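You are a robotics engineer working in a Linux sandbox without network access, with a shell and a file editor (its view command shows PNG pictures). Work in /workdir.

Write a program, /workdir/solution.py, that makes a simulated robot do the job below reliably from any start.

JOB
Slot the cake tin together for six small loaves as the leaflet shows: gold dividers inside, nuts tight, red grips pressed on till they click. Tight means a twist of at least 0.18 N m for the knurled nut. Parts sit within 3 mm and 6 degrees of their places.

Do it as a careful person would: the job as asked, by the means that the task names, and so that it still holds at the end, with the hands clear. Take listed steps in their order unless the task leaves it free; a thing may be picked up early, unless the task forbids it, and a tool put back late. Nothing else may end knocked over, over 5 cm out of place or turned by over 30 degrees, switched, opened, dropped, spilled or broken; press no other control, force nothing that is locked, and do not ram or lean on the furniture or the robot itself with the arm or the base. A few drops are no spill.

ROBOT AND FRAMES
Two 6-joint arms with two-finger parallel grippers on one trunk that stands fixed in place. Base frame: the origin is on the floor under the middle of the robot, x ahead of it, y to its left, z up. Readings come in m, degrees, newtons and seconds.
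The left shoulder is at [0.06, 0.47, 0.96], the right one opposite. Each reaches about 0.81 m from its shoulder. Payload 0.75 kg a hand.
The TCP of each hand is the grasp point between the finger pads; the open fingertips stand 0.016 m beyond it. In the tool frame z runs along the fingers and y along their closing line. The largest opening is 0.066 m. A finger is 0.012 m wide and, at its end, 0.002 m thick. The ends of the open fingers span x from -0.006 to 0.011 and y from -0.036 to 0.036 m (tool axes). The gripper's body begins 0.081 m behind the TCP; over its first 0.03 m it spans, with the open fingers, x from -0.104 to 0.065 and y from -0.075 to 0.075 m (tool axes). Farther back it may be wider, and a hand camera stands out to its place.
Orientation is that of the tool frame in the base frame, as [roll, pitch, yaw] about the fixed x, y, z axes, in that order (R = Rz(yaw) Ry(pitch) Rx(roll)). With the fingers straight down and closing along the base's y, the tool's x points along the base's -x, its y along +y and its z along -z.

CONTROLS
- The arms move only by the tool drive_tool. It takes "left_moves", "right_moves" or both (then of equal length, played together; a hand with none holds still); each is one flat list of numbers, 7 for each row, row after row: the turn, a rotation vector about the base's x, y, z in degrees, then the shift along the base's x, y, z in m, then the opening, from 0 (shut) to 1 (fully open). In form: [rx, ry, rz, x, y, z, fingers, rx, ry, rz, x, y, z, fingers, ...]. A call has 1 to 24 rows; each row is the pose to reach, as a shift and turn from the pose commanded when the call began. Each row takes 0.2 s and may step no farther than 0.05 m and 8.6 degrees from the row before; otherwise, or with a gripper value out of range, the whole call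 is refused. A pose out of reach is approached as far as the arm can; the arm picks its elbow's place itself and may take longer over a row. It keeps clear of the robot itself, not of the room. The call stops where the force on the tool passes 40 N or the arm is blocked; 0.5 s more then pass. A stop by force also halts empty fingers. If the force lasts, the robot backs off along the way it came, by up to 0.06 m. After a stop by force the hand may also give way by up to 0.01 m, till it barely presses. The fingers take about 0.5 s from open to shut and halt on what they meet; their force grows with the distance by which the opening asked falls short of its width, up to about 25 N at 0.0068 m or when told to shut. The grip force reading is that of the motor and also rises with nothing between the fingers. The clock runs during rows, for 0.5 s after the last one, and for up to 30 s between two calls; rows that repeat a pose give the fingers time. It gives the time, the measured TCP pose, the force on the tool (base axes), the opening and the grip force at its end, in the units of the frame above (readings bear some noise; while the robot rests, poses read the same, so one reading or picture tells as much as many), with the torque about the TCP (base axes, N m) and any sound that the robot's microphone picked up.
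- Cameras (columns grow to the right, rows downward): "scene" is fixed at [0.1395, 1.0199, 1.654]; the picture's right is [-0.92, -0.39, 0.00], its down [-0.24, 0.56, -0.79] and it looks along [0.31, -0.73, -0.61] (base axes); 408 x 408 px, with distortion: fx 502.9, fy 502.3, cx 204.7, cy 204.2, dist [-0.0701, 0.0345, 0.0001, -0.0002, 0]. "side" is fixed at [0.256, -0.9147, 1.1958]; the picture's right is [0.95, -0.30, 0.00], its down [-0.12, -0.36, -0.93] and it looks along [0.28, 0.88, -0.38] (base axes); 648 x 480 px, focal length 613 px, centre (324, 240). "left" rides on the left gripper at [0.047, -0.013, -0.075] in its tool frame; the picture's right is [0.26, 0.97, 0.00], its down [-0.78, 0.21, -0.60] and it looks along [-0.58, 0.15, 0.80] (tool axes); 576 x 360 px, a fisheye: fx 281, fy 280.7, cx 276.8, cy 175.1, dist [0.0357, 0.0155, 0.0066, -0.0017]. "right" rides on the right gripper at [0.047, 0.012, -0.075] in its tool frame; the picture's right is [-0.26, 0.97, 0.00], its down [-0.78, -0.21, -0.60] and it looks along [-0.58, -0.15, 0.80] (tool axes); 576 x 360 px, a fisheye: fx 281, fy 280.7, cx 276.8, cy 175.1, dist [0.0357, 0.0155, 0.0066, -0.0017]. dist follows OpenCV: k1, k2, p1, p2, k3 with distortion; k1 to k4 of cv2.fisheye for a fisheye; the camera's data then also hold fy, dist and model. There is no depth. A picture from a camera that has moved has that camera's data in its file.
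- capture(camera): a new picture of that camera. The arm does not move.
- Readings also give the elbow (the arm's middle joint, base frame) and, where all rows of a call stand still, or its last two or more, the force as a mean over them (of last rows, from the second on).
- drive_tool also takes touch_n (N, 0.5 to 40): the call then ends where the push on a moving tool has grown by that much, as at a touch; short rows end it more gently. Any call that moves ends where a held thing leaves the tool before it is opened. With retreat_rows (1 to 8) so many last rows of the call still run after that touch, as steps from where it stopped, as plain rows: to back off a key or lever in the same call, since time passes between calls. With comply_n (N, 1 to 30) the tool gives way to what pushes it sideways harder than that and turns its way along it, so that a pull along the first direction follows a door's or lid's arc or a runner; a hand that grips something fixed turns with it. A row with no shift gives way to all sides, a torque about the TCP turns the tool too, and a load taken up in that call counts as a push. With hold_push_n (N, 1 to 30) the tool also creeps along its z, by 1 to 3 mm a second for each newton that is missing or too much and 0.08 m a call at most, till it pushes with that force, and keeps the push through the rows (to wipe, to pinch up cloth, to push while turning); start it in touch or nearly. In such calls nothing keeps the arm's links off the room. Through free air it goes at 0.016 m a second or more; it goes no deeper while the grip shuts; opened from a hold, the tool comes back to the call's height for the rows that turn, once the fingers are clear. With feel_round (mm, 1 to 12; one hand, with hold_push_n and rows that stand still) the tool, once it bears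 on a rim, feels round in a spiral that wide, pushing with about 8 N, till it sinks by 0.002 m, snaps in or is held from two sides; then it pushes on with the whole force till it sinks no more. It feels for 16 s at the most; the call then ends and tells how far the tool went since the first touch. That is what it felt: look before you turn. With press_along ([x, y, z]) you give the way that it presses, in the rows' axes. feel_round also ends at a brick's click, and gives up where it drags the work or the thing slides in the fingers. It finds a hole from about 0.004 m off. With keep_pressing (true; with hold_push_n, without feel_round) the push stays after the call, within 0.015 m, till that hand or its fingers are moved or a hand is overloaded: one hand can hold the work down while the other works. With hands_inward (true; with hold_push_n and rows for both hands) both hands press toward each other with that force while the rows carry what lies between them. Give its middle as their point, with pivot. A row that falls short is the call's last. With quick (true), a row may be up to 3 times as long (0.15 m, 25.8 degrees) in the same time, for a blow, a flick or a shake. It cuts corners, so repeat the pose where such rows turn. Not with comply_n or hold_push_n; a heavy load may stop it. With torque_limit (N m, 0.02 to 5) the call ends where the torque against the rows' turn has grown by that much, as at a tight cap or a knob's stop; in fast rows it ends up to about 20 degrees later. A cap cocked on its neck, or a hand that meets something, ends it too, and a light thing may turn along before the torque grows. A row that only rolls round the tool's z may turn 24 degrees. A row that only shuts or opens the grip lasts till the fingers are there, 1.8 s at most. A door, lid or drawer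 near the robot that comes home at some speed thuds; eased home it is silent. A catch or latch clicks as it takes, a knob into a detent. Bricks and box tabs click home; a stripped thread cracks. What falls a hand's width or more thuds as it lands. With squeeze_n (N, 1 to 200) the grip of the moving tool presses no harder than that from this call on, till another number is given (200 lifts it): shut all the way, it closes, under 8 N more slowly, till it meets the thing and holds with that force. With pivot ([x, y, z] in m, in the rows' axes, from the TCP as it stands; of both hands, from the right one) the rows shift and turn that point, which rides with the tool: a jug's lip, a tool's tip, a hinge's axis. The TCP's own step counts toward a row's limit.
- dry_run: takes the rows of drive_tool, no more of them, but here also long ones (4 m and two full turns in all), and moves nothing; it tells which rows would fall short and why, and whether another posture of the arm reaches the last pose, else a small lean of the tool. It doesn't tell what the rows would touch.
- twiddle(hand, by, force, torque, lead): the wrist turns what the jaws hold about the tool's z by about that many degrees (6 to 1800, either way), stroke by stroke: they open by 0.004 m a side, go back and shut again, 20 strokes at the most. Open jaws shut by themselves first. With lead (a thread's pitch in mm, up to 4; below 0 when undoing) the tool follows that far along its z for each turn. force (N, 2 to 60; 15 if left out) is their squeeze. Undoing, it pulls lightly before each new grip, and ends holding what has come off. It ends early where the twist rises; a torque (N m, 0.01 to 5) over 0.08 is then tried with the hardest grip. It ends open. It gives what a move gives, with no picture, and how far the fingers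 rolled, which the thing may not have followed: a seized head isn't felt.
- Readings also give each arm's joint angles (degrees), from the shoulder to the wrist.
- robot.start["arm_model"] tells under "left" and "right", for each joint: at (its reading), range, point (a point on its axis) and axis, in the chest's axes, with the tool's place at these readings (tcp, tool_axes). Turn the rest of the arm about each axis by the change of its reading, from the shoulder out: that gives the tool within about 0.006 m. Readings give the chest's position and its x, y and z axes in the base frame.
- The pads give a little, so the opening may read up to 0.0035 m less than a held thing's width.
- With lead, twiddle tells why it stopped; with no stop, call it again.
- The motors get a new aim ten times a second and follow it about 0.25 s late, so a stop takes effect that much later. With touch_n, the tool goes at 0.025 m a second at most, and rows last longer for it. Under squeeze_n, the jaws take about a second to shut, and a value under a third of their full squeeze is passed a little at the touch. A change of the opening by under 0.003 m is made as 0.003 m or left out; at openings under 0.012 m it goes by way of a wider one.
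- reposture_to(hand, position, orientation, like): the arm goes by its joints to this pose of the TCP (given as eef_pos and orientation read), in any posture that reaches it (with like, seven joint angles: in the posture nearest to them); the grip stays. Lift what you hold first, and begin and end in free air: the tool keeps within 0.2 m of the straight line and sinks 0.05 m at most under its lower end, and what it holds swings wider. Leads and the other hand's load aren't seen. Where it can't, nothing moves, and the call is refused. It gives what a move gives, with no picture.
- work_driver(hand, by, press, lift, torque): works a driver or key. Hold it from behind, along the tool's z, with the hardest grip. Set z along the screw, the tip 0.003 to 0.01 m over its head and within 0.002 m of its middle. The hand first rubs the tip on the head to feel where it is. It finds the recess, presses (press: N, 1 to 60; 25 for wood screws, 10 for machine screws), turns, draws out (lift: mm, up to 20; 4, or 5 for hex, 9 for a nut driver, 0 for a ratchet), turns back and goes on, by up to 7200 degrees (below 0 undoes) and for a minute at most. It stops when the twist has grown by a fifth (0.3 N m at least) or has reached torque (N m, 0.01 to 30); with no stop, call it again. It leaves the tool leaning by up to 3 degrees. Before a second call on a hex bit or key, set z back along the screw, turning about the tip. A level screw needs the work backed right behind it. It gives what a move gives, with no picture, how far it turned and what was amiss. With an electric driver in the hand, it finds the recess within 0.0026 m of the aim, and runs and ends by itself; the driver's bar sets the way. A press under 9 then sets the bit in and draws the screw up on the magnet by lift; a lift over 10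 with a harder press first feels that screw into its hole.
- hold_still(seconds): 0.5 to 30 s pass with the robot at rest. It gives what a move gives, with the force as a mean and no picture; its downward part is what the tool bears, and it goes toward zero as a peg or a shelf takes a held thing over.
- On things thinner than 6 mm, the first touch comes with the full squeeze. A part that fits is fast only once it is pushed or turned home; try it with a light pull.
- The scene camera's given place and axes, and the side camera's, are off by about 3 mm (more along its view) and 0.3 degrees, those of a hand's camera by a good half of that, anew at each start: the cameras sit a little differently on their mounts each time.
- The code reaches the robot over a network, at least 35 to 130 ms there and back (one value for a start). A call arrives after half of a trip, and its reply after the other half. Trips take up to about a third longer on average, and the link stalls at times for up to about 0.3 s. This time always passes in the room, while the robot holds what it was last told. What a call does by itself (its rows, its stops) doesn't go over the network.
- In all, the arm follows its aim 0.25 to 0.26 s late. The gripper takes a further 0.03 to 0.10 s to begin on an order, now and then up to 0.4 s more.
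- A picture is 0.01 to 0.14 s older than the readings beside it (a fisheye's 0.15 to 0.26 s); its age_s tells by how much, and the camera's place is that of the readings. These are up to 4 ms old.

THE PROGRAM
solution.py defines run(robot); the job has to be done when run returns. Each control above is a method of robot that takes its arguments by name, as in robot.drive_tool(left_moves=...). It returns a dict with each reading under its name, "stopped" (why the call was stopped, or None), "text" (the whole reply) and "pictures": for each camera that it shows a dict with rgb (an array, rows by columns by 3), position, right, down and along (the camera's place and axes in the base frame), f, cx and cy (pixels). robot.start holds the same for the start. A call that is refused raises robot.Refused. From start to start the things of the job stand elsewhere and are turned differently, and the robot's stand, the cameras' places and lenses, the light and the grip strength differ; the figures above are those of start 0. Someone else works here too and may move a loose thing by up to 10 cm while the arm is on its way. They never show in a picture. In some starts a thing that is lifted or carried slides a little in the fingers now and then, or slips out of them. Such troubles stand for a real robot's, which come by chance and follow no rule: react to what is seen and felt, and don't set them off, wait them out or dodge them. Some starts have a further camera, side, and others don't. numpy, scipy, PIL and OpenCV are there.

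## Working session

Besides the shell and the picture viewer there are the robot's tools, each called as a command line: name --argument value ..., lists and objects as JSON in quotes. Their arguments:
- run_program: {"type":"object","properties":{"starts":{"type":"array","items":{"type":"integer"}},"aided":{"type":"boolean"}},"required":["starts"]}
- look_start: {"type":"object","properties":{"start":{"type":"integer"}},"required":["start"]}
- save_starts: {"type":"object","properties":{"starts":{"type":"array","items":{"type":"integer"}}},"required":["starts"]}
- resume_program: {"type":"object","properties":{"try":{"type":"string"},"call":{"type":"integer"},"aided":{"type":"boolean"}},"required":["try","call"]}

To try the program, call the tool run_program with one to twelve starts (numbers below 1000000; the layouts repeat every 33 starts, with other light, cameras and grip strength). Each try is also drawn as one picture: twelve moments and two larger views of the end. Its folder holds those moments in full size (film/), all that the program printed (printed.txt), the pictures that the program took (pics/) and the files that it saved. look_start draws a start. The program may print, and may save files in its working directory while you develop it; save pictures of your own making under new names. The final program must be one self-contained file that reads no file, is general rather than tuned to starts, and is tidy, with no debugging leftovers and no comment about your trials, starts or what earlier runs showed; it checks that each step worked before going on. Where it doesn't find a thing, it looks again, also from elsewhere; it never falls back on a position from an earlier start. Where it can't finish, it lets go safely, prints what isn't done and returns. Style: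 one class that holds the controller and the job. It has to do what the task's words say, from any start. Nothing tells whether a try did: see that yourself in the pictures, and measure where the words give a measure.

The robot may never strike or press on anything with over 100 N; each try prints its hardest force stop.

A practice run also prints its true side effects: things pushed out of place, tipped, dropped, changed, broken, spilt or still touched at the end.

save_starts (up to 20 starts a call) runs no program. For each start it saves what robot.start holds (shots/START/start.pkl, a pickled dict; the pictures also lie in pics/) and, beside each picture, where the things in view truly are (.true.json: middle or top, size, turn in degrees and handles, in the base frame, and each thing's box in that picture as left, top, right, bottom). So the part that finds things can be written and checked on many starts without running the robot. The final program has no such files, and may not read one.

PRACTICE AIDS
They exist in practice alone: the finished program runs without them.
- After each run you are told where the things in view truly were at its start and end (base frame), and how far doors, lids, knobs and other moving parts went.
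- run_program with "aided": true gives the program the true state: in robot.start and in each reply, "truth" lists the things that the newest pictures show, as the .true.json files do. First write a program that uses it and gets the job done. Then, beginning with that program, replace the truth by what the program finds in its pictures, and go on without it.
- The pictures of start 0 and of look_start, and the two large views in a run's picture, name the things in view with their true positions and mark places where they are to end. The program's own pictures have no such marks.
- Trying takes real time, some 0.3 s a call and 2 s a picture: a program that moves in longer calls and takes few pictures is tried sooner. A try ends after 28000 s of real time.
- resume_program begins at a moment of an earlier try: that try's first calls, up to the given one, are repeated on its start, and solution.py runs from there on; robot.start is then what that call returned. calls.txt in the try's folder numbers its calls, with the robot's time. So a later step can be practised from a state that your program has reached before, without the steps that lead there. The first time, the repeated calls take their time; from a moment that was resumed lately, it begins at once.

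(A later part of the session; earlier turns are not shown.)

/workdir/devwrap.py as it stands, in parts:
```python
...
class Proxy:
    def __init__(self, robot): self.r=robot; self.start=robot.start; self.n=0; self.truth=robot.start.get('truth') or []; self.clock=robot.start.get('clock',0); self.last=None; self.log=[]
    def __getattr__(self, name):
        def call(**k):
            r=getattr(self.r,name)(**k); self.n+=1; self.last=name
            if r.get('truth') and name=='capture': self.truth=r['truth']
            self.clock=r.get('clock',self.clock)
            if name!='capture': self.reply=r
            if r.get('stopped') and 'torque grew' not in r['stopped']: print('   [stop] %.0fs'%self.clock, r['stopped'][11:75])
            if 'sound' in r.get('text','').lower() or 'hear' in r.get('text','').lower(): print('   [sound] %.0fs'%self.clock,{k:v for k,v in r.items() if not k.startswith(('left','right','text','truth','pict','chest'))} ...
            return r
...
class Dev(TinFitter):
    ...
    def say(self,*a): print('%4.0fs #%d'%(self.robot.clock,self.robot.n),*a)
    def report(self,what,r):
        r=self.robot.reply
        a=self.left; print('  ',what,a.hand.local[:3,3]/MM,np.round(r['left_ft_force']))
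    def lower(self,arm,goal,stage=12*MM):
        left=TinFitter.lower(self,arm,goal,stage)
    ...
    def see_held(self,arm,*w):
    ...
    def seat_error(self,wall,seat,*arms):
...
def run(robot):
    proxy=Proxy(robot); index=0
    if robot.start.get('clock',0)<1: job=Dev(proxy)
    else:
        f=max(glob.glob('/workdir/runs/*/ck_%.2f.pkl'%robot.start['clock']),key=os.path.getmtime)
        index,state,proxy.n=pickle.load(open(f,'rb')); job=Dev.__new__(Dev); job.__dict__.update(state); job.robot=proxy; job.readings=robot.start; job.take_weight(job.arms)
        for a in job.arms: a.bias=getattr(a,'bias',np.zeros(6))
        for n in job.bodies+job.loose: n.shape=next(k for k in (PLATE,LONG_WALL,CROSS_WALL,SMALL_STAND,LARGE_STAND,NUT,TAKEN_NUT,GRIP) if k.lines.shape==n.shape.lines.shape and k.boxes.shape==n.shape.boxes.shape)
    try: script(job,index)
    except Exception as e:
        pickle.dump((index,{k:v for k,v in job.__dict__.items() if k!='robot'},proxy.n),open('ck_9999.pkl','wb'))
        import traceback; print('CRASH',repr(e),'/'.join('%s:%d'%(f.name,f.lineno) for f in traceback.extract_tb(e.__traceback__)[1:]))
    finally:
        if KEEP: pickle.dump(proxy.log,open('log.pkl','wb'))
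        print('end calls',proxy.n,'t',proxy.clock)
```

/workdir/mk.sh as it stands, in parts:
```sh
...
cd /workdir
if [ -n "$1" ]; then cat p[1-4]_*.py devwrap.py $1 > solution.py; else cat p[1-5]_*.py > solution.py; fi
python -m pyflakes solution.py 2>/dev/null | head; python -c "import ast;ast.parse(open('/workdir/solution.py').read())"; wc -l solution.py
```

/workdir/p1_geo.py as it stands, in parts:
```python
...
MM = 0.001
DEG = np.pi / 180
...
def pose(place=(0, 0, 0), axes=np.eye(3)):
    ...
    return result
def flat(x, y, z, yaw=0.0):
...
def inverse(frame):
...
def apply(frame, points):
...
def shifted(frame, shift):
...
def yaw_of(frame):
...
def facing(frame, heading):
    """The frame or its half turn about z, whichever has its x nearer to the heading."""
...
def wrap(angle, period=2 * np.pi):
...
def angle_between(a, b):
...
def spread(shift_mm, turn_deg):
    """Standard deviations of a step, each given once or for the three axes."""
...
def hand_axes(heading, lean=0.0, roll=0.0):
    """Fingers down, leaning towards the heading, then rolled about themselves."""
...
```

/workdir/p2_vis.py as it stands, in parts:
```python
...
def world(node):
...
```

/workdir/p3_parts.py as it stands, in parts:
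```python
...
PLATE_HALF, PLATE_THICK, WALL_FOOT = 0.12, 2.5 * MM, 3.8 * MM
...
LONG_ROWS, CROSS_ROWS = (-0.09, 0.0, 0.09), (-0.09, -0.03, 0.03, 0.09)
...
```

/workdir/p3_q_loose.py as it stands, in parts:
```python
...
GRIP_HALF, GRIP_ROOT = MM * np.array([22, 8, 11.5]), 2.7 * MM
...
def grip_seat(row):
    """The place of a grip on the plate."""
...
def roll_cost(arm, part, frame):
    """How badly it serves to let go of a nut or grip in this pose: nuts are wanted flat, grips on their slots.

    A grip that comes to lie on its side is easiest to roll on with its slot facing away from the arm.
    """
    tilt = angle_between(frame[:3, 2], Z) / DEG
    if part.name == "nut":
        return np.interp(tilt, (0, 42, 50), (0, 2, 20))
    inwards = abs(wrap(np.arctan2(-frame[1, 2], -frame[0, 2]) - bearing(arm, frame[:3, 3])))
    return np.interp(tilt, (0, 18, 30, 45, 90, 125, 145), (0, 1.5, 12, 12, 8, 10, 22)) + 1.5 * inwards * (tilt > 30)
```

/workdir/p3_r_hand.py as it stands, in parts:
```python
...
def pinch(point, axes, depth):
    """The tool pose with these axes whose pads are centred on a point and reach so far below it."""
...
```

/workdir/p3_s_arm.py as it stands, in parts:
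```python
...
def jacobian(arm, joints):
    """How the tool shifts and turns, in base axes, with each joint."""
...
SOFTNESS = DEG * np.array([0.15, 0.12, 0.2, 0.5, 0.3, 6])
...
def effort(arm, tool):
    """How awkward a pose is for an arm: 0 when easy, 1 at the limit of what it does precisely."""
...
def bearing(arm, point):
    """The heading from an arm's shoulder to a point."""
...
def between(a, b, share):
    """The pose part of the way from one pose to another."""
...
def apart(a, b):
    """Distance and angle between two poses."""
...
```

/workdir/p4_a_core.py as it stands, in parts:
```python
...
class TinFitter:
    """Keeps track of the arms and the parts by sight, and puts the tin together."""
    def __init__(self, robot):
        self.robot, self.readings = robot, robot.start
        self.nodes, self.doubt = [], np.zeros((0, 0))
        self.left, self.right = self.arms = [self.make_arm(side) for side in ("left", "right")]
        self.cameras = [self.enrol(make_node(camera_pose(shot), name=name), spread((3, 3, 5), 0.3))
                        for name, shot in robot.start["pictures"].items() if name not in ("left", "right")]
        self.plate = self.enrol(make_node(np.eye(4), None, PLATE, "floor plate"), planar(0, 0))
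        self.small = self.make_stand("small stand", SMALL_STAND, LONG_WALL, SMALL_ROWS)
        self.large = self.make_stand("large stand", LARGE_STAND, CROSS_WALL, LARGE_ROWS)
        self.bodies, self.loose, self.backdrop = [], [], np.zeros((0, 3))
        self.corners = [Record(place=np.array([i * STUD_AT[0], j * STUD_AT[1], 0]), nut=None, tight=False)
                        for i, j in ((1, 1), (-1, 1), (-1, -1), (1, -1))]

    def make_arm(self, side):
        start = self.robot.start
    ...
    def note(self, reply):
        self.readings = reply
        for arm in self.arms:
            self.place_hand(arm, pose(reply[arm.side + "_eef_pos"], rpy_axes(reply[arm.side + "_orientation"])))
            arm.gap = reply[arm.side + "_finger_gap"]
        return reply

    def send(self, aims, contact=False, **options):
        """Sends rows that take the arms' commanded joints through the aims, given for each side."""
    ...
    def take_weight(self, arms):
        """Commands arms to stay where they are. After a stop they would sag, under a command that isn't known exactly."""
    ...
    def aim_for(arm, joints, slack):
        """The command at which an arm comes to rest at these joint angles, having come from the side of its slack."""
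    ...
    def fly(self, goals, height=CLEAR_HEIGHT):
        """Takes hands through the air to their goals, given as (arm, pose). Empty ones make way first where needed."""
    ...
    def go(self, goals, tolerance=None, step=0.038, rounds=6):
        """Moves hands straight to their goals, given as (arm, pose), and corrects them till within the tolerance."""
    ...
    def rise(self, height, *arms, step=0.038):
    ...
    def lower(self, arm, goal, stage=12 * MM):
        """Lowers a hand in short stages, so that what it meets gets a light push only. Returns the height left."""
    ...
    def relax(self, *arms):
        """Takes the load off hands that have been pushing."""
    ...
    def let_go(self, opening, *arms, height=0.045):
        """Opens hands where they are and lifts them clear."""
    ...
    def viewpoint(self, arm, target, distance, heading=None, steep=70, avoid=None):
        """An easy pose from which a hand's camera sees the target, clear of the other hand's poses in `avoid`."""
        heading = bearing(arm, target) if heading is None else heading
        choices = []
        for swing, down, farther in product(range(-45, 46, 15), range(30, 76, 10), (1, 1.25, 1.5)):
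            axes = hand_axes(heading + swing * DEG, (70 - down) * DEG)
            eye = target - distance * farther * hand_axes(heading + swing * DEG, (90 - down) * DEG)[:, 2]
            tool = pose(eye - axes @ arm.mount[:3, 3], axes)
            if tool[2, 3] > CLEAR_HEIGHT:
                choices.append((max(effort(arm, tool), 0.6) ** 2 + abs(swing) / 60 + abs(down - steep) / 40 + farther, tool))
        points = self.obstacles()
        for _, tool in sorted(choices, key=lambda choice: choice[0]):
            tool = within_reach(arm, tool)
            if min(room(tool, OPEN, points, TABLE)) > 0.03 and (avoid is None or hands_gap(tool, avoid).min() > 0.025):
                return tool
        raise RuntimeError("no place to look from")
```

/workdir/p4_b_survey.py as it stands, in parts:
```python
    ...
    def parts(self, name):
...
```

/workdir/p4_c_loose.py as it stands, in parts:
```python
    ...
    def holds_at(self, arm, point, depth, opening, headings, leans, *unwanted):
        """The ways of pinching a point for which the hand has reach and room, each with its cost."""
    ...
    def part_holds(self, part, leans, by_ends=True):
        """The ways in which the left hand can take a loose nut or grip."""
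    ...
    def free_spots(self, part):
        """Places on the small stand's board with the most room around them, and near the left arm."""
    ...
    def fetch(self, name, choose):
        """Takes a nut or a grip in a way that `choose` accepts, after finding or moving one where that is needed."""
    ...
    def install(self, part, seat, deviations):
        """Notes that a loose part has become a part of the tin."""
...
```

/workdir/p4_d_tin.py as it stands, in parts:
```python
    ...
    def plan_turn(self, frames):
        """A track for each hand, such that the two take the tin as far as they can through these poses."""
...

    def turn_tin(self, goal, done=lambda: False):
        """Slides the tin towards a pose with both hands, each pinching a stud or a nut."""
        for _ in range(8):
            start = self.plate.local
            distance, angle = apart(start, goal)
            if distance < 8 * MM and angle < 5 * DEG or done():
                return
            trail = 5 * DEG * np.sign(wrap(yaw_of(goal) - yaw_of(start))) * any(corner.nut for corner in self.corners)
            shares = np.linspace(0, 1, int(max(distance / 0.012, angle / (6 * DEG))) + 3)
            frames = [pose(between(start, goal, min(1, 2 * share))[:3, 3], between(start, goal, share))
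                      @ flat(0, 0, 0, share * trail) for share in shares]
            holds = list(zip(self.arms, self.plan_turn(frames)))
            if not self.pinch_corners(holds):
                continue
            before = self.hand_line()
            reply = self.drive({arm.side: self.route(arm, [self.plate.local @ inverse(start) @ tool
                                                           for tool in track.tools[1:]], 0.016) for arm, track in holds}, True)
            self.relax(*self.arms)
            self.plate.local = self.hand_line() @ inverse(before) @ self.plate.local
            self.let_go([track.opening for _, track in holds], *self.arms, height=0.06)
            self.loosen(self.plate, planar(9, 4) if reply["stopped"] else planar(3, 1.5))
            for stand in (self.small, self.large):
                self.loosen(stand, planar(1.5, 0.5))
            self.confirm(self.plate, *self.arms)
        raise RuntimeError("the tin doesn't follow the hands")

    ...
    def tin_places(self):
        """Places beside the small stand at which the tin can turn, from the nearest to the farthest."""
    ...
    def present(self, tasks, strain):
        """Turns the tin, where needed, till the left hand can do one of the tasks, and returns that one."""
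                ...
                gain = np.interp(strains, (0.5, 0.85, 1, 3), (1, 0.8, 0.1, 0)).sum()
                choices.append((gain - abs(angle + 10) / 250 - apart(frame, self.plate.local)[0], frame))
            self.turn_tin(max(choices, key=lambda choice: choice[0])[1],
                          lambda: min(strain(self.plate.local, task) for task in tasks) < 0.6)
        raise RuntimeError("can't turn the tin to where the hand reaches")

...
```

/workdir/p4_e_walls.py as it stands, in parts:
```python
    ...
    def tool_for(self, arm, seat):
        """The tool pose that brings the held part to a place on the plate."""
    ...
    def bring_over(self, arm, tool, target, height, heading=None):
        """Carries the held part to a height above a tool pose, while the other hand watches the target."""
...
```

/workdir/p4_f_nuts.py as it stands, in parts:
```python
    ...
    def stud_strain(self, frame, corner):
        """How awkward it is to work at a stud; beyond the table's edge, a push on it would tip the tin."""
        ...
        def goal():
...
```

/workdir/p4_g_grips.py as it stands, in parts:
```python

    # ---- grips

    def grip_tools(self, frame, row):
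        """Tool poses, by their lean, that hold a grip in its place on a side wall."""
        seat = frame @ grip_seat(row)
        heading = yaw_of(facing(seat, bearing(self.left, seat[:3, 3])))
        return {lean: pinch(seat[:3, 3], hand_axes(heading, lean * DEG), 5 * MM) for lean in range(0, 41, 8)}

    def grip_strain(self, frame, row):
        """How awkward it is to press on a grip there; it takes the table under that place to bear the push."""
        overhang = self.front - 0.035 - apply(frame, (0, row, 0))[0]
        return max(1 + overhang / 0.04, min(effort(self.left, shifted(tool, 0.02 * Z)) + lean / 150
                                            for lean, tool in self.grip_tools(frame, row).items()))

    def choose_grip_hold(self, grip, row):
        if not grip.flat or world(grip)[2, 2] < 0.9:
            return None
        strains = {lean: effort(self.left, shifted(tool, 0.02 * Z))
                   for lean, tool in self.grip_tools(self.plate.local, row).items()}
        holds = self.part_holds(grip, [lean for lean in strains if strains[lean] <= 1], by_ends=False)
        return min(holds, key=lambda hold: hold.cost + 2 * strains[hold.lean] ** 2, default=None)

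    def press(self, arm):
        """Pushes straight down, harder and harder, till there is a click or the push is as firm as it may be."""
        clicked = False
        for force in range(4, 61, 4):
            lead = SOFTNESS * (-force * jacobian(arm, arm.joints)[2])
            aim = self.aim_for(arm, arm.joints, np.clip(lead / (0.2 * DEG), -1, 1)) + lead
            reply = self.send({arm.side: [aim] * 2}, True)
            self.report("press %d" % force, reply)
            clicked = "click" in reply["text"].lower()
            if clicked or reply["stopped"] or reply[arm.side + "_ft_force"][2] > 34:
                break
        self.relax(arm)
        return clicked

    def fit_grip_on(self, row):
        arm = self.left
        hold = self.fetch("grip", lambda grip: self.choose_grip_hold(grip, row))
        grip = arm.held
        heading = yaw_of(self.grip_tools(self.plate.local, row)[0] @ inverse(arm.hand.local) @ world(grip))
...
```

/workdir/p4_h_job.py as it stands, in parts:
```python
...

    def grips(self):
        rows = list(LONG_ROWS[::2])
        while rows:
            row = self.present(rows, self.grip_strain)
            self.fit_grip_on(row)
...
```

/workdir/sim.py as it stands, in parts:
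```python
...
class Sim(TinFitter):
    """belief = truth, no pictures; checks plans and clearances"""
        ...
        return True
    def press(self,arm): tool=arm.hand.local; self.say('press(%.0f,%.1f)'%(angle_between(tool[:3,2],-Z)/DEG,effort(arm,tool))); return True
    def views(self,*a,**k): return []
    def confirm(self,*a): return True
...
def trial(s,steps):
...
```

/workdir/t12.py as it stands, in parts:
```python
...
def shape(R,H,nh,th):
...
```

```bash
cd /workdir && python - <<'E'
s=open('p4_d_tin.py').read()
s=s.replace("""            frames = [pose(between(start, goal, min(1, 2 * share))[:3, 3], between(start, goal, share))
                      @ flat(0, 0, 0, share * trail) for share in shares]
            holds = list(zip(self.arms, self.plan_turn(frames)))
""","""            frames = [pose(between(start, goal, min(1, 2 * share))[:3, 3], between(start, goal, share))
                      @ flat(0, 0, 0, share * trail) for share in shares]
            holds = list(zip(self.arms, self.plan_turn([start, *self.kept_clear(frames[1:])])))
""")
s=s.replace('''    def turn_tin(self, goal, done''','''    def kept_clear(self, frames):
        """Poses of the tin, shifted to the right as far as it takes to clear the small stand and the loose parts."""
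        bodies = [self.small, *(part for part in self.loose if part.parent is None and part.local[1, 3] > frames[0][1, 3])]
        points = np.vstack([apply(world(body), body.shape.points) for body in bodies])
        shifts = -np.outer(np.arange(0, 0.06, 2 * MM), Y)
        for frame in frames:
            local = apply(inverse(frame), points - shifts[:, None])
            clear = np.abs(local[..., :2]).max(2).min(1) > PLATE_HALF + 5 * MM
            yield shifted(frame, shifts[clear.argmax()])

    def turn_tin(self, goal, done''')
s=s.replace("""            choices = []
            for place, angle in product(self.tin_places(), range(-170, 171, 10)):
                frame = flat(*place, yaw_of(self.plate.local) + angle * DEG)
                strains""","""            choices, yaw = [], yaw_of(self.plate.local)
            for frame in self.kept_clear([flat(x, y + nearer, z, yaw + angle * DEG) for (x, y, z), nearer, angle in
                                          product(self.tin_places(), (0, 0.035), range(-170, 171, 10))]):
                angle = wrap(yaw_of(frame) - yaw) / DEG
                strains""")
s=s.replace("abs(angle + 10) / 250 - apart(frame, self.plate.local)[0], frame))","abs(angle + 10) / 250 - 2 * apart(frame, self.plate.local)[0], frame))")
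open('p4_d_tin.py','w').write(s)

s=open('p4_a_core.py').read()
s=s.replace("""        self.readings = reply
        for arm""","""        self.readings = reply
        self.clicks += any(word in str(reply.get("heard")) for word in ("snap", "click"))
        for arm""")
s=s.replace("self.robot, self.readings = robot, robot.start","self.robot, self.readings, self.clicks = robot, robot.start, 0")
s=s.replace("""                        for i, j in ((1, 1), (-1, 1), (-1, -1), (1, -1))]
""","""                        for i, j in ((1, 1), (-1, 1), (-1, -1), (1, -1))]
        self.sides = [Record(row=row, grip=None, clicked=False) for row in LONG_ROWS[::2]]
""")
open('p4_a_core.py','w').write(s)

open('p4_g_grips.py','w').write('''
    # ---- grips

    def grip_tools(self, frame, side):
        """Tool poses, by their lean, that hold a grip in its place on a side wall."""
        seat = frame @ grip_seat(side.row)
        heading = yaw_of(facing(seat, bearing(self.left, seat[:3, 3])))
        return {lean: pinch(seat[:3, 3], hand_axes(heading, lean * DEG), 5 * MM) for lean in range(0, 33, 8)}

    def grip_efforts(self, frame, side):
        return {lean: effort(self.left, shifted(tool, 0.02 * Z)) + lean / 150
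                for lean, tool in self.grip_tools(frame, side).items()}

    def grip_strain(self, frame, side):
        """How awkward it is to press on a grip there; it takes the table under that place to bear the push."""
        overhang = self.front - 0.035 - apply(frame, (0, side.row, 0))[0]
        return max(1 + overhang / 0.04, min(self.grip_efforts(frame, side).values()))

    def choose_grip_hold(self, grip, side):
        if not grip.flat or world(grip)[2, 2] < 0.9:
            return None
        efforts = self.grip_efforts(self.plate.local, side)
        leans = [lean for lean in efforts if efforts[lean] <= max(1, min(efforts.values()))]
        return min(self.part_holds(grip, leans, by_ends=False), key=lambda hold: hold.cost + 2 * efforts[hold.lean] ** 2,
                   default=None)

    def press(self, arm, clicks):
        """Pushes straight down, harder and harder, till one more click is heard, the hand slips or the push is very firm."""
        lowest = arm.hand.local[2, 3] - 7 * MM
        for force in range(4, 61, 4):
            lead = SOFTNESS * (-force * jacobian(arm, arm.joints)[2])
            aim = self.aim_for(arm, arm.joints, np.clip(lead / (0.2 * DEG), -1, 1)) + lead
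            reply = self.send({arm.side: [aim] * 2}, True)
            if (self.clicks > clicks or reply["stopped"] or reply[arm.side + "_ft_force"][2] > 34
                    or arm.hand.local[2, 3] < lowest):
                break
        self.relax(arm)
        return self.clicks > clicks

    def set_grip(self, side):
        """Brings the held grip's slot down over a side wall. Returns its seat, or None if it doesn't go on."""
        arm, grip = self.left, self.left.held
        heading = yaw_of(self.grip_tools(self.plate.local, side)[0] @ inverse(arm.hand.local) @ world(grip))
        seat = inverse(self.plate.local) @ facing(self.plate.local @ grip_seat(side.row), heading)
        self.bring_over(arm, self.tool_for(arm, seat), apply(self.plate.local, seat[:3, 3]), 0.04)
        for height in (0.026, *[0.018] * 5):
            self.see_held(arm, self.right)
            tool = self.tool_for(arm, seat)
            self.go([(arm, shifted(tool, height * Z))], 0.8 * MM, 0.012)
            if height < 0.02 and self.lower(arm, tool, 6 * MM) < 7 * MM:
                return seat
        return None

    def press_from_above(self, side):
        """Presses on a grip that sits on its wall with the shut fingertips. True if it clicks."""
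        arm, efforts = self.left, self.grip_efforts(self.plate.local, side)
        axes = self.grip_tools(self.plate.local, side)[min(efforts, key=efforts.get)][:3, :3]
        arm.opening = 0
        for height in (0.05, 0.012):
            tool = pinch(apply(world(side.grip), GRIP_HALF[2] * Z), axes, 0)
            self.fly([(arm, shifted(tool, height * Z))])
            self.confirm(self.plate, arm)
        clicks = self.clicks
        self.lower(arm, shifted(pinch(apply(world(side.grip), GRIP_HALF[2] * Z), axes, 0), -3 * MM * Z), 6 * MM)
        clicked = self.press(arm, clicks)
        self.rise(0.05, arm)
        return clicked

    def fit_grip_on(self, side):
        arm = self.left
        if side.grip is None:
            hold = self.fetch("grip", lambda grip: self.choose_grip_hold(grip, side))
            clicks, seat = self.clicks, self.set_grip(side)
            if seat is None:
                raise RuntimeError("a grip doesn't go on to its wall")
            side.grip, side.clicked = arm.held, self.press(arm, clicks)
            self.install(side.grip, seat, spread((2, 0.5, 2), (2, 2, 1)))
            self.let_go(hold.opening, arm, height=0.06)
            self.seat_error(side.grip, seat, *self.arms)
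        for _ in range(2):
            side.clicked = side.clicked or self.press_from_above(side)
        if not side.clicked:
            raise RuntimeError("a grip doesn't click")
''')
s=open('p4_h_job.py').read()
s=s[:s.index("    def grips")]+'''    def grips(self):
        while bare := [side for side in self.sides if not side.clicked]:
            self.fit_grip_on(self.present(bare, self.grip_strain))
'''
open('p4_h_job.py','w').write(s)
s=open('sim.py').read()
s=s.replace("def press(self,arm):","def press(self,arm,c):")
open('sim.py','w').write(s)
s=open('devwrap.py').read()
s=s.replace("self.last=None; self.log=[]","self.last=None; self.log=[]; self.Refused=robot.Refused")
s=s.replace("""            if 'sound' in r.get('text','').lower() or 'hear' in r.get('text','').lower(): print('   [sound] %.0fs'%self.clock,{k:v for k,v in r.items() if not k.startswith(('left','right','text','truth','pict','chest'))})""","""            if r.get('heard'): print('   [sound] %.0fs #%d'%(self.clock,self.n),r['heard'])""")
s=s.replace("""    def report(self,what,r):
        r=self.robot.reply
        a=self.left; print('  ',what,a.hand.local[:3,3]/MM,np.round(r['left_ft_force']))
""","""    def press(self,arm,clicks):
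        z=arm.hand.local[2,3]; n=self.robot.n; ok=TinFitter.press(self,arm,clicks); self.say(' press',ok,'steps',self.robot.n-n-1,'sank %.1f'%((z-arm.hand.local[2,3])/MM),'lean %.0f'%(angle_between(arm.hand.local[:3,2],-Z)/DEG)); return ok
""")
s=s.replace("job.readings=robot.start; job.take_weight(job.arms)","job.readings=robot.start; job.clicks=getattr(job,'clicks',0); job.sides=getattr(job,'sides',[Record(row=row, grip=None, clicked=False) for row in LONG_ROWS[::2]]); job.take_weight(job.arms)")
open('devwrap.py','w').write(s)
E
(python sim.py prepare,long_walls,cross_walls,nuts,grips 13 22 8 19 28 0 27 12 29 1 2 3 4 5 6 7 > o1.txt 2>&1 &  python sim.py prepare,long_walls,cross_walls,nuts,grips 9 10 11 14 15 16 17 18 20 21 23 24 25 26 30 31 32 > o2.txt 2>&1; wait); cat o1.txt o2.txt | sed -e 's/[lr]([-0-9,.]*) //g'
```

```text
13 cpu28 t1077 n822 move_grip roll96 slide_l40 turn14/14 slide_s100 slide_s66 turn7/7 nut0.5 turn17/17 turn3/3 nut0.4 turn14/16n turn4/4 nut0.5 turn14/18nn turn5/5n turn3/3n move_nut nut0.5 turn16/17nn press(32,0.4) turn18/31nn turn14/14nn move_grip roll90 move_grip roll90 move_grip roll90 move_grip roll90 move_grip roll90 move_grip roll90 move_grip roll90 move_grip roll90 move_grip roll90 move_grip roll90 move_grip roll90 move_grip roll90 FAIL grips: can't get hold of a grip {}
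22 cpu27 t1040 n799 move_nut slide_l21 turn17/17 slide_s60 slide_s26 turn6/6 nut0.5 turn16/16 nut0.4 turn16/16 nut0.3 turn18/18n nut0.4 turn11/11nn move_grip roll90 move_grip roll90 move_grip roll90 move_grip roll18 press(16,0.4) turn16/16nn move_grip roll90 move_grip roll90 move_grip roll90 move_grip roll90 move_grip roll90 move_grip roll90 move_grip roll90 move_grip roll90 move_grip roll90 move_grip roll90 move_grip roll90 move_grip roll90 FAIL grips: can't get hold of a grip {}
8 cpu17 t858 n615 move_nut move_nut slide_l33 turn15/15 slide_s90 slide_s56 nut0.0 turn14/14 nut0.0 turn17/17 nut0.0 turn16/16n nut0.0 turn19/19nn press(32,0.5) move_grip roll12 press(32,0.3) {}
19 cpu17 t847 n614 move_nut slide_l7 turn14/14 slide_s90 slide_s56 nut0.0 turn14/14 nut0.0 turn18/18 nut0.0 turn16/16n nut0.0 turn16/16nn move_grip roll6 press(16,0.7) move_grip roll6 press(32,0.8) {}
28 cpu18 t869 n618 slide_l9 turn16/16 slide_s90 slide_s56 nut0.0 turn14/14 nut0.0 turn17/17 nut0.0 turn16/16n nut0.0 turn19/19nn move_grip roll6 press(32,0.6) move_grip roll90 move_grip roll6 press(32,0.3) {}
0 cpu23 t966 n748 move_nut move_grip roll103 slide_l38 turn15/15 slide_s50 slide_s16 nut0.1 turn9/9 nut0.1 turn15/17n nut0.1 turn16/19n turn5/5n nut0.1 press(24,0.4) turn9/9nn move_grip roll90 move_grip roll90 move_grip roll90 move_grip roll90 move_grip roll90 move_grip roll90 move_grip roll90 move_grip roll90 move_grip roll90 move_grip roll90 move_grip roll90 move_grip roll90 FAIL grips: can't get hold of a grip {}
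27 cpu18 t856 n625 move_nut move_grip roll10 slide_l29 turn18/18 slide_s50 slide_s16 nut0.1 turn9/9 nut0.1 turn15/17n nut0.1 turn16/19n turn5/5n nut0.1 press(24,0.4) turn9/9nn move_grip roll6 press(32,0.3) {}
12 cpu20 t866 n674 slide_l37 turn14/14 nut0.1 turn9/9 nut0.0 turn18/18 nut0.0 turn16/16n move_nut nut0.0 move_grip roll90 move_grip roll90 move_grip roll90 move_grip roll108 move_grip roll90 move_grip roll90 move_grip roll90 move_grip roll90 move_grip roll90 move_grip roll90 move_grip roll90 move_grip roll90 FAIL grips: can't get hold of a grip {}
29 cpu22 t960 n730 move_nut slide_l40 turn16/16 slide_s40 nut0.0 turn13/13 nut0.0 turn18/18 nut0.0 turn14/14n nut0.0 move_grip roll18 press(8,0.3) turn9/9nn move_grip roll90 move_grip roll90 move_grip roll90 move_grip roll90 move_grip roll90 move_grip roll90 move_grip roll90 move_grip roll90 move_grip roll90 move_grip roll90 move_grip roll90 move_grip roll90 FAIL grips: can't get hold of a grip {}
1 cpu23 t935 n722 slide_l35 turn13/13 slide_s50 slide_s16 nut0.0 turn12/12 nut0.0 turn17/17 nut0.0 turn14/14n nut0.0 move_grip roll6 press(16,0.2) turn9/9nn move_grip roll90 move_grip roll90 move_grip roll90 move_grip roll90 move_grip roll90 move_grip roll90 move_grip roll90 move_grip roll90 move_grip roll90 move_grip roll90 move_grip roll90 move_grip roll90 FAIL grips: can't get hold of a grip {}
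2 cpu16 t804 n588 slide_l29 turn16/16 slide_s40 nut0.0 turn12/12 nut0.0 turn18/18 nut0.0 turn14/14n nut0.0 move_grip roll12 press(8,0.3) turn9/9nn move_grip roll6 press(32,0.3) {}
3 cpu23 t920 n705 slide_l36 turn10/10 nut0.0 turn26/26 nut0.0 turn4/4 nut0.3 turn19/19n nut0.0 move_grip roll6 press(32,0.7) turn6/6nn move_grip roll90 move_grip roll90 move_grip roll90 move_grip roll90 move_grip roll90 move_grip roll90 move_grip roll90 move_grip roll90 move_grip roll90 move_grip roll90 move_grip roll90 move_grip roll90 FAIL grips: can't get hold of a grip {}
4 cpu13 t759 n557 slide_l31 turn10/10 nut0.0 nut0.0 turn26/27n nut0.0 move_nut nut0.5 move_grip roll18 press(32,0.4) move_grip roll6 press(0,0.0) {}
5 cpu17 t842 n614 move_nut slide_l40 turn17/17 slide_s40 nut0.0 turn13/13 nut0.0 turn17/17 nut0.0 turn14/14n nut0.0 move_grip roll6 press(8,0.3) turn9/9nn move_grip roll6 move_grip roll0 press(32,0.3) {}
6 cpu13 t723 n538 move_nut slide_l40 turn17/17 slide_s40 nut0.0 turn24/24 nut0.7 nut0.0 turn4/4n turn3/3n turn3/3n turn3/3n turn3/3n turn3/3n turn3/3n turn3/3n FAIL nuts: the tin doesn't follow the hands {}
7 cpu17 t804 n591 slide_l32 turn12/12 nut0.1 turn9/9 nut0.0 turn17/17 nut0.0 turn16/16n move_nut nut0.0 move_grip roll6 press(16,0.3) turn8/8nn move_grip roll2 press(32,0.3) {}
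9 cpu16 t790 n580 move_nut slide_l29 turn10/10 nut0.1 turn9/9 nut0.0 turn17/17 nut0.0 turn16/16n nut0.0 press(24,0.1) turn7/7nn move_grip roll6 press(32,0.3) {}
10 cpu14 t747 n551 move_nut move_grip roll12 slide_l38 turn13/13 slide_s40 nut0.0 turn24/24 nut0.8 nut0.0 turn4/4n turn3/3n turn3/3n turn3/3n turn3/3n turn3/3n turn3/3n turn3/3n FAIL nuts: the tin doesn't follow the hands {}
11 cpu13 t776 n567 move_nut slide_l24 turn14/14 nut0.0 turn26/26 nut0.2 nut0.4 move_nut nut0.0 move_grip roll12 press(0,0.0) move_grip roll7 press(16,0.5) {}
14 cpu13 t760 n556 slide_l24 turn9/9 nut0.0 nut0.1 turn24/31n nut0.0 turn7/7n move_nut nut0.4 press(8,0.2) move_grip roll6 press(32,0.4) {}
15 cpu16 t809 n596 slide_l40 turn15/15 slide_s50 slide_s16 nut0.0 turn14/14 nut0.0 turn16/16 nut0.0 turn14/14n nut0.0 press(16,0.2) turn8/8nn move_grip roll6 move_grip roll0 press(32,0.3) {}
16 cpu14 t740 n550 move_nut move_grip roll90 slide_l37 turn15/15 slide_s40 nut0.0 turn24/24 nut0.7 nut0.0 turn4/4n turn3/3n turn3/3n turn3/3n turn3/3n turn3/3n turn3/3n turn3/3n FAIL nuts: the tin doesn't follow the hands {}
17 cpu17 t823 n596 move_nut slide_l24 turn10/10 nut0.0 turn26/26 nut0.0 turn4/4 nut0.3 turn19/19n nut0.0 move_grip roll14 press(32,0.7) turn6/6nn move_grip roll18 press(0,0.0) {}
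18 cpu15 t789 n572 slide_l40 turn9/9 nut0.1 nut0.6 turn23/29nn nut0.0 turn7/7n move_nut nut0.3 move_grip roll6 press(32,0.3) move_grip roll12 press(32,0.2) {}
20 cpu17 t830 n603 move_nut slide_l40 turn16/16 slide_s40 nut0.0 turn13/13 nut0.0 turn17/17 nut0.0 turn14/14n nut0.0 move_grip roll6 press(16,0.2) turn9/9nn move_grip roll18 press(32,0.3) {}
21 cpu22 t944 n729 slide_l31 turn15/15 slide_s40 nut0.0 turn24/24 nut0.7 nut0.0 turn4/4n turn3/3n turn17/17n nut0.0 move_grip roll6 press(0,0.0) turn6/6nn move_grip roll90 move_grip roll90 move_grip roll90 move_grip roll90 move_grip roll90 move_grip roll90 move_grip roll90 move_grip roll90 move_grip roll90 move_grip roll90 move_grip roll90 move_grip roll90 FAIL grips: can't get hold of a grip {}
23 cpu17 t837 n614 move_nut move_nut slide_l37 turn14/14 slide_s20 nut0.1 turn9/9 nut0.0 turn17/17 nut0.0 turn16/16n nut0.0 move_grip roll12 press(16,0.3) turn7/7nn move_grip roll12 press(32,0.3) {}
24 cpu22 t926 n737 move_nut slide_l10 turn14/14 slide_s40 nut0.0 turn22/26 nut0.0 turn6/6 nut0.1 nut0.0 move_grip roll90 move_grip roll90 move_grip roll90 move_grip roll12 press(0,0.0) move_grip roll90 move_grip roll90 move_grip roll90 move_grip roll90 move_grip roll90 move_grip roll90 move_grip roll90 move_grip roll90 move_grip roll90 move_grip roll90 move_grip roll90 move_grip roll90 FAIL grips: can't get hold of a grip {}
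25 cpu14 t748 n553 move_nut move_grip roll92 slide_l18 turn14/14 slide_s40 nut0.0 turn24/24 nut0.7 nut0.0 turn4/4n turn3/3n turn3/3n turn3/3n turn3/3n turn3/3n turn3/3n turn3/3n FAIL nuts: the tin doesn't follow the hands {}
26 cpu19 t871 n678 slide_l40 turn11/11 nut0.0 turn26/26 nut0.3 nut0.4 move_nut nut0.0 move_grip roll12 press(0,0.0) move_grip roll90 move_grip roll90 move_grip roll90 move_grip roll90 move_grip roll90 move_grip roll90 move_grip roll90 move_grip roll90 move_grip roll90 move_grip roll90 move_grip roll90 move_grip roll90 FAIL grips: can't get hold of a grip {}
30 cpu23 t941 n736 slide_l29 turn9/9 nut0.1 nut0.8 turn23/29nn nut0.0 turn7/7n move_nut nut0.4 move_grip roll90 move_grip roll90 move_grip roll90 move_grip roll12 press(32,0.4) move_grip roll90 move_grip roll90 move_grip roll90 move_grip roll90 move_grip roll90 move_grip roll90 move_grip roll90 move_grip roll90 move_grip roll90 move_grip roll90 move_grip roll90 move_grip roll90 FAIL grips: can't get hold of a grip {}
31 cpu16 t789 n576 slide_l38 turn10/10 nut0.6 nut0.1 turn23/29nn nut0.0 turn7/7n move_nut nut0.3 move_grip roll6 press(16,0.6) move_grip roll3 move_grip roll0 press(32,0.4) {}
32 cpu26 t1003 n772 move_nut slide_l25 turn12/12 nut0.0 turn26/26 nut0.0 turn4/4 nut0.3 turn19/19n move_nut nut0.0 move_grip roll90 move_grip roll90 move_grip roll90 move_grip roll6 press(32,0.7) turn6/6nn move_grip roll90 move_grip roll90 move_grip roll90 move_grip roll90 move_grip roll90 move_grip roll90 move_grip roll90 move_grip roll90 move_grip roll90 move_grip roll90 move_grip roll90 move_grip roll90 FAIL grips: can't get hold of a grip {}
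```

```bash
cd /workdir && cat > t13.py <<'E'
import sys; sys.argv=['x']
exec(open('/workdir/sim.py').read().split("if __name__")[0])
j=trial(1,'prepare,long_walls,cross_walls,nuts,grips'.split(','))
g=j.parts('grip')[0]; F=world(g); print(F, 'bearing',bearing(j.left,F[:3,3])/DEG)
leans=range(-36,49,6)
H=j.part_holds(g,leans)
for h in sorted({round(h.heading/DEG) for h in H}): print('hold',h,[(x.lean,round(x.cost,1)) for x in H if round(x.heading/DEG)==h])
for spot in j.free_spots(g)[:3]:
    P=j.holds_at(j.left,spot+0.011*Z,H[0].depth,H[0].opening,bearing(j.left,spot)+np.arange(-180,179,45)*DEG,leans,g)
    for h in sorted({round(h.heading/DEG) for h in P}): print('put',spot,h,[(x.lean,round(float(x.cost),1)) for x in P if round(x.heading/DEG)==h])
E
python t13.py | sed -e 's/np.float64//g' | cut -c1-330 | tail -n +2
```

```text
[[-0.484  0.    -0.875  0.435]
 [-0.875 -0.     0.484  0.263]
 [ 0.     1.     0.     0.756]
 [ 0.     0.     0.     1.   ]] bearing -28.93433497534358
hold -29 [(-36, (2.4)), (-30, (1.4)), (-24, (1.0)), (-18, (0.7)), (-12, (0.6)), (-6, (0.5)), (0, (0.4)), (6, (0.5)), (12, (0.7)), (18, (1.4))]
put [0.383 0.174 0.748] -178 [(-36, 1.8), (-30, 1.7), (-24, 1.6), (-18, 1.4), (-12, 1.3), (-6, 1.3), (0, 1.2), (6, 1.6)]
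put [0.383 0.174 0.748] -133 [(-24, 1.8), (-18, 1.5), (-12, 1.3), (-6, 1.1), (0, 1.0), (6, 1.0), (12, 1.1), (18, 1.2), (24, 1.3), (30, 1.4), (36, 1.5), (42, 1.6), (48, 1.9)]
put [0.383 0.174 0.748] -88 [(-6, 1.2), (0, 0.8), (6, 0.9), (12, 0.9), (18, 1.0), (24, 1.1), (30, 1.3), (36, 1.4), (42, 1.5), (48, 1.7)]
put [0.383 0.174 0.748] -43 [(-6, 1.4), (0, 0.6), (6, 0.6), (12, 0.8), (18, 1.3)]
put [0.383 0.174 0.748] 2 [(-6, 1.3), (0, 0.8), (6, 0.8), (12, 0.9), (18, 1.0), (24, 1.2), (30, 1.3), (36, 1.3), (42, 1.5), (48, 1.7)]
put [0.383 0.174 0.748] 47 [(-36, 2.3), (-30, 1.5), (-24, 1.3), (-18, 1.2), (-12, 1.1), (-6, 1.0), (0, 1.0), (6, 1.1), (12, 1.2), (18, 1.5), (24, 1.8)]
put [0.383 0.174 0.748] 92 [(-36, 1.9), (-30, 1.7), (-24, 1.5), (-18, 1.4), (-12, 1.3), (-6, 1.2), (0, 1.2), (6, 1.6)]
put [0.435 0.263 0.748] -164 [(-36, 1.6), (-30, 1.5), (-24, 1.4), (-18, 1.2), (-12, 1.1), (-6, 1.0), (0, 0.9), (6, 1.0), (12, 1.1), (18, 1.2), (24, 1.4), (30, 1.6), (36, 1.9), (42, 2.5)]
put [0.435 0.263 0.748] -119 [(-36, 1.6), (-30, 1.5), (-24, 1.4), (-18, 1.3), (-12, 1.2), (-6, 1.0), (0, 0.9), (6, 0.9), (12, 0.9), (18, 1.0), (24, 1.2), (30, 1.4), (36, 1.5), (42, 1.7), (48, 2.1)]
put [0.435 0.263 0.748] -74 [(-18, 1.2), (-12, 0.9), (-6, 0.7), (0, 0.5), (6, 0.6), (12, 0.7), (18, 0.8), (24, 1.0), (30, 1.1), (36, 1.2), (42, 1.3), (48, 1.5)]
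put [0.435 0.263 0.748] -29 [(-36, 2.2), (-30, 1.3), (-24, 0.9), (-18, 0.7), (-12, 0.6), (-6, 0.5), (0, 0.4), (6, 0.5), (12, 0.7), (18, 1.3)]
put [0.435 0.263 0.748] 16 [(-36, 2.1), (-30, 1.4), (-24, 1.0), (-18, 0.8), (-12, 0.7), (-6, 0.6), (0, 0.5), (6, 0.6), (12, 0.7), (18, 0.8), (24, 1.0), (30, 1.1), (36, 1.2), (42, 1.3), (48, 1.5)]
put [0.435 0.263 0.748] 61 [(-36, 1.6), (-30, 1.4), (-24, 1.2), (-18, 1.0), (-12, 0.9), (-6, 0.8), (0, 0.7), (6, 0.8), (12, 1.0), (18, 1.2), (24, 1.3), (30, 1.5), (36, 1.6), (42, 1.7), (48, 1.9)]
put [0.435 0.263 0.748] 106 [(-36, 1.7), (-30, 1.6), (-24, 1.4), (-18, 1.2), (-12, 1.1), (-6, 1.0), (0, 0.9), (6, 1.0), (12, 1.1), (18, 1.2), (24, 1.3), (30, 1.6), (36, 2.0), (42, 2.9)]
put [0.41  0.263 0.748] -166 [(-36, 1.6), (-30, 1.5), (-24, 1.5), (-18, 1.3), (-12, 1.1), (-6, 1.0), (0, 0.9), (6, 1.0), (12, 1.1), (18, 1.2), (24, 1.4), (30, 1.5), (36, 1.7), (42, 2.1), (48, 2.8)]
put [0.41  0.263 0.748] -121 [(-36, 1.5), (-30, 1.3), (-24, 1.2), (-18, 1.0), (-12, 0.9), (-6, 0.8), (0, 0.7), (6, 0.8), (12, 0.9), (18, 1.0), (24, 1.1), (30, 1.3), (36, 1.4), (42, 1.6), (48, 2.0)]
put [0.41  0.263 0.748] -76 [(-18, 1.0), (-12, 0.8), (-6, 0.6), (0, 0.5), (6, 0.6), (12, 0.7), (18, 0.9), (24, 1.1), (30, 1.2), (36, 1.2), (42, 1.3), (48, 1.6)]
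put [0.41  0.263 0.748] -31 [(-36, 2.3), (-30, 1.2), (-24, 1.0), (-18, 0.8), (-12, 0.7), (-6, 0.6), (0, 0.5), (6, 0.5), (12, 0.8), (18, 1.5)]
put [0.41  0.263 0.748] 14 [(-30, 1.3), (-24, 1.0), (-18, 0.8), (-12, 0.7), (-6, 0.6), (0, 0.5), (6, 0.6), (12, 0.7), (18, 0.9), (24, 1.0), (30, 1.1), (36, 1.2), (42, 1.3), (48, 1.6)]
put [0.41  0.263 0.748] 59 [(-36, 2.0), (-30, 1.4), (-24, 1.2), (-18, 1.0), (-12, 0.9), (-6, 0.8), (0, 0.7), (6, 0.8), (12, 0.9), (18, 1.0), (24, 1.1), (30, 1.2), (36, 1.4), (42, 1.5), (48, 1.8)]
put [0.41  0.263 0.748] 104 [(-36, 1.7), (-30, 1.6), (-24, 1.5), (-18, 1.3), (-12, 1.1), (-6, 1.0), (0, 0.9), (6, 1.0), (12, 1.1), (18, 1.2), (24, 1.3), (30, 1.5), (36, 1.8), (42, 2.2)]
```

```bash
cd /workdir && python - <<'E'
s=open('p3_q_loose.py').read()
s=s.replace("is easiest to roll on with its slot facing away from the arm.","is easiest to roll on when its length points at the arm's shoulder.")
s=s.replace("""    inwards = abs(wrap(np.arctan2(-frame[1, 2], -frame[0, 2]) - bearing(arm, frame[:3, 3])))
""","""    across = np.sin(yaw_of(frame) - bearing(arm, frame[:3, 3])) ** 2
""").replace("1.5 * inwards * (tilt > 30)","2 * across * (tilt > 30)")
open('p3_q_loose.py','w').write(s)
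E
cat > t13.py <<'E'
import sys; sys.argv=['x']
exec(open('/workdir/sim.py').read().split("if __name__")[0])
o=Sim.turn_tin
def tt(self,goal,*a):
    print('turn from',self.plate.local[:2,3],'%.0f'%(yaw_of(self.plate.local)/DEG),'to',goal[:2,3],'%.0f'%(yaw_of(goal)/DEG)); 
    try: o(self,goal,*a)
    finally: print('  got',self.plate.local[:2,3],'%.0f'%(yaw_of(self.plate.local)/DEG),[round(self.stud_strain(self.plate.local,c),2) for c in self.corners],[c.tight for c in self.corners])
Sim.turn_tin=tt
j=trial(6,'prepare,long_walls,cross_walls,nuts,grips'.split(','))
E
python t13.py | sed -e 's/np.float64//g' | cut -c1-330
```

```text
turn from [0.565 0.023] -89 to [0.395 0.018] -45
  got [0.395 0.018] -45 [(3.86), 0, (2.76), (4.86)] [False, False, False, False]
turn from [0.395 0.018] -45 to [0.445 0.053] -175
  got [0.445 0.053] -179 [(1.41), (5.91), (0.86), (0.51)] [False, True, False, False]
turn from [0.445 0.053] -179 to [0.445 0.051] 171
  got [0.445 0.051] 176 [(1.01), (5.97), (1.36), (0.28)] [False, True, True, True]
6 cpu13 t723 n538 move_nut slide_l40 turn17/17 slide_s40 l(-14,16,0.8) l(1,16,0.2) l(0,8,0.2) r(-18,8,0.2) r(-17,16,0.3) r(-18,8,0.3) r(-17,16,0.1) nut0.0 turn24/24 nut0.7 nut0.0 turn4/4n turn3/3n turn3/3n turn3/3n turn3/3n turn3/3n turn3/3n turn3/3n FAIL nuts: the tin doesn't follow the hands {}
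```

```bash
cd /workdir && python - <<'E'
s=open('p4_d_tin.py').read()
s=s.replace("""        for _ in range(8):
            start = self.plate.local
            distance, angle = apart(start, goal)
            if distance < 8 * MM and angle < 5 * DEG or done():
                return""","""        for attempt in range(8):
            start = self.plate.local
            distance, angle = apart(start, goal)
            if distance < (8 + 2 * attempt) * MM and angle < (5 + attempt) * DEG or done():
                return""")
s=s.replace("for task in tasks) < 0.6)","for task in tasks) < 0.75)")
open('p4_d_tin.py','w').write(s)
E
cat > simall.sh <<'E'
#!/bin/bash
cd /workdir
(python sim.py ${1:-prepare,long_walls,cross_walls,nuts,grips} $(seq 0 2 32) > o1.txt 2>&1 &  python sim.py ${1:-prepare,long_walls,cross_walls,nuts,grips} $(seq 1 2 31) > o2.txt 2>&1; wait)
cat o1.txt o2.txt | sort -n | sed -e 's/[lr]([-0-9,.]*) //g' -e 's/move_grip roll/g/g' -e 's/move_nut/mn/g' -e 's/slide_[ls][0-9]* //g' -e 's/turn/T/g' -e 's/nut0/n/g' -e 's/press/P/g' -e 's/cpu[0-9]* //' -e 's/ n[0-9][0-9][0-9]*//'
E
chmod +x simall.sh; ./simall.sh
```

```text
0 t838 mn g91 T15/15 n.1 T9/9 n.1 T15/17n n.1 T16/19n n.2 P(32,0.3) T11/11nn g6 P(32,0.3) {}
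1 t839 T13/13 n.0 T12/12 n.0 T17/17 n.0 T14/14n n.0 g6 P(16,0.2) T9/9nn g90 g6 P(32,0.3) {}
2 t816 T16/16 n.0 T12/12 n.0 T18/18 n.0 T14/14n n.0 g6 P(16,0.1) T9/9nn g12 g0 P(32,0.3) {}
3 t820 T10/10 n.0 T26/26 n.0 T4/4 n.3 T19/19n n.0 g90 g6 P(32,0.7) T6/6nn g6 P(0,0.0) {}
4 t770 T10/10 n.0 n.0 T26/27n n.0 mn n.5 g6 P(32,0.4) g6 P(0,0.0) {}
5 t834 mn T17/17 n.0 T13/13 n.0 T17/17 n.0 T14/14n n.0 g6 P(8,0.3) T9/9nn g6 P(32,0.3) {}
6 t935 mn T17/17 n.0 T24/24 n.7 n.0 T4/4n T16/16n n.0 g6 P(0,0.0) T6/6nn g90 g90 g90 g90 g90 g90 g90 g90 g90 g90 g90 g90 FAIL grips: can't get hold of a grip {}
7 t804 T12/12 n.1 T9/9 n.0 T17/17 n.0 T16/16n mn n.0 g6 P(16,0.3) T8/8nn g2 P(32,0.3) {}
8 t858 mn mn T15/15 n.0 T14/14 n.0 T17/17 n.0 T16/16n n.0 T19/19nn P(32,0.5) g12 P(32,0.3) {}
9 t790 mn T10/10 n.1 T9/9 n.0 T17/17 n.0 T16/16n n.0 P(24,0.1) T7/7nn g6 P(32,0.3) {}
10 t814 mn g12 T13/13 n.0 T24/24 n.8 n.0 T4/4n T16/16n n.0 P(8,0.0) T6/6nn g6 P(24,0.4) {}
11 t770 mn T14/14 n.0 T26/26 n.2 n.4 mn n.0 g7 P(0,0.0) g12 P(16,0.5) {}
12 t854 T14/14 n.1 T9/9 n.0 T18/18 n.0 T16/16n mn n.0 g90 g6 P(16,0.3) T7/7nn g96 g6 P(32,0.3) {}
13 t946 g90 T14/14 T7/7 n.5 T17/17 T3/3 n.4 T14/16n T4/4 n.5 T14/18nn T5/5n mn n.6 T16/16nn P(32,0.4) T18/31nn T14/14nn g6 P(32,0.4) {}
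14 t760 T9/9 n.0 n.1 T24/31n n.0 T7/7n mn n.4 P(8,0.2) g6 P(32,0.4) {}
15 t809 T15/15 n.0 T14/14 n.0 T16/16 n.0 T14/14n n.0 P(16,0.2) T8/8nn g6 g0 P(32,0.3) {}
16 t814 mn g90 T15/15 n.0 T24/24 n.7 n.0 T4/4n T16/16n n.0 P(8,0.0) T6/6nn g6 P(24,0.4) {}
17 t823 mn T10/10 n.0 T26/26 n.0 T4/4 n.3 T19/19n n.0 g14 P(32,0.7) T6/6nn g18 P(0,0.0) {}
18 t789 T9/9 n.1 n.6 T23/29nn n.0 T7/7n mn n.3 g6 P(32,0.3) g12 P(32,0.2) {}
19 t859 mn T14/14 n.0 T14/14 n.0 T18/18 n.0 T16/16n n.0 T16/16nn g6 P(16,0.7) g6 P(32,0.8) {}
20 t830 mn T16/16 n.0 T13/13 n.0 T17/17 n.0 T14/14n n.0 g6 P(16,0.2) T9/9nn g18 P(32,0.3) {}
21 t826 T15/15 n.0 T24/24 n.7 n.0 T4/4n T16/16n n.0 g90 g12 P(0,0.0) T6/6nn g6 P(24,0.5) {}
22 t893 mn T17/17 T6/6 n.5 T16/16 n.4 T16/16 n.3 T18/18n n.4 T11/11nn g90 g6 P(16,0.4) T16/16nn g18 P(32,0.5) {}
23 t837 mn mn T14/14 n.1 T9/9 n.0 T17/17 n.0 T16/16n n.0 g12 P(16,0.3) T7/7nn g12 P(32,0.3) {}
24 t886 mn T14/14 n.0 T22/26 n.0 T6/6 n.1 n.0 g12 P(0,0.0) g90 g90 g90 g90 g90 g90 g90 g90 g90 g90 g90 g90 FAIL grips: can't get hold of a grip {}
25 t948 mn g92 T14/14 n.0 T24/24 n.7 n.0 T4/4n T16/16n n.0 g18 P(0,0.0) T6/6nn g90 g90 g90 g90 g90 g90 g90 g90 g90 g90 g90 g90 FAIL grips: can't get hold of a grip {}
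26 t777 T11/11 n.0 T26/26 n.3 n.4 mn n.0 g12 P(0,0.0) g90 g12 P(24,0.4) {}
27 t837 mn g10 T18/18 n.1 T9/9 n.1 T15/17n n.1 T16/19n n.2 P(32,0.3) T11/11nn g6 P(32,0.3) {}
28 t869 T16/16 n.0 T14/14 n.0 T17/17 n.0 T16/16n n.0 T19/19nn g6 P(32,0.6) g90 g6 P(32,0.3) {}
29 t869 mn T16/16 n.0 T13/13 n.0 T18/18 n.0 T14/14n n.0 g90 g6 P(8,0.3) T9/9nn g18 P(32,0.3) {}
30 t829 T9/9 n.1 n.8 T23/29nn n.0 T7/7n mn n.4 g90 g6 g0 P(32,0.4) g12 P(32,0.2) {}
31 t789 T10/10 n.6 n.1 T23/29nn n.0 T7/7n mn n.3 g6 P(16,0.6) g3 g0 P(32,0.4) {}
32 t860 mn T12/12 n.0 T26/26 n.0 T4/4 n.3 T19/19n mn n.0 g6 P(32,0.7) T6/6nn g90 g12 P(0,0.0) {}
```

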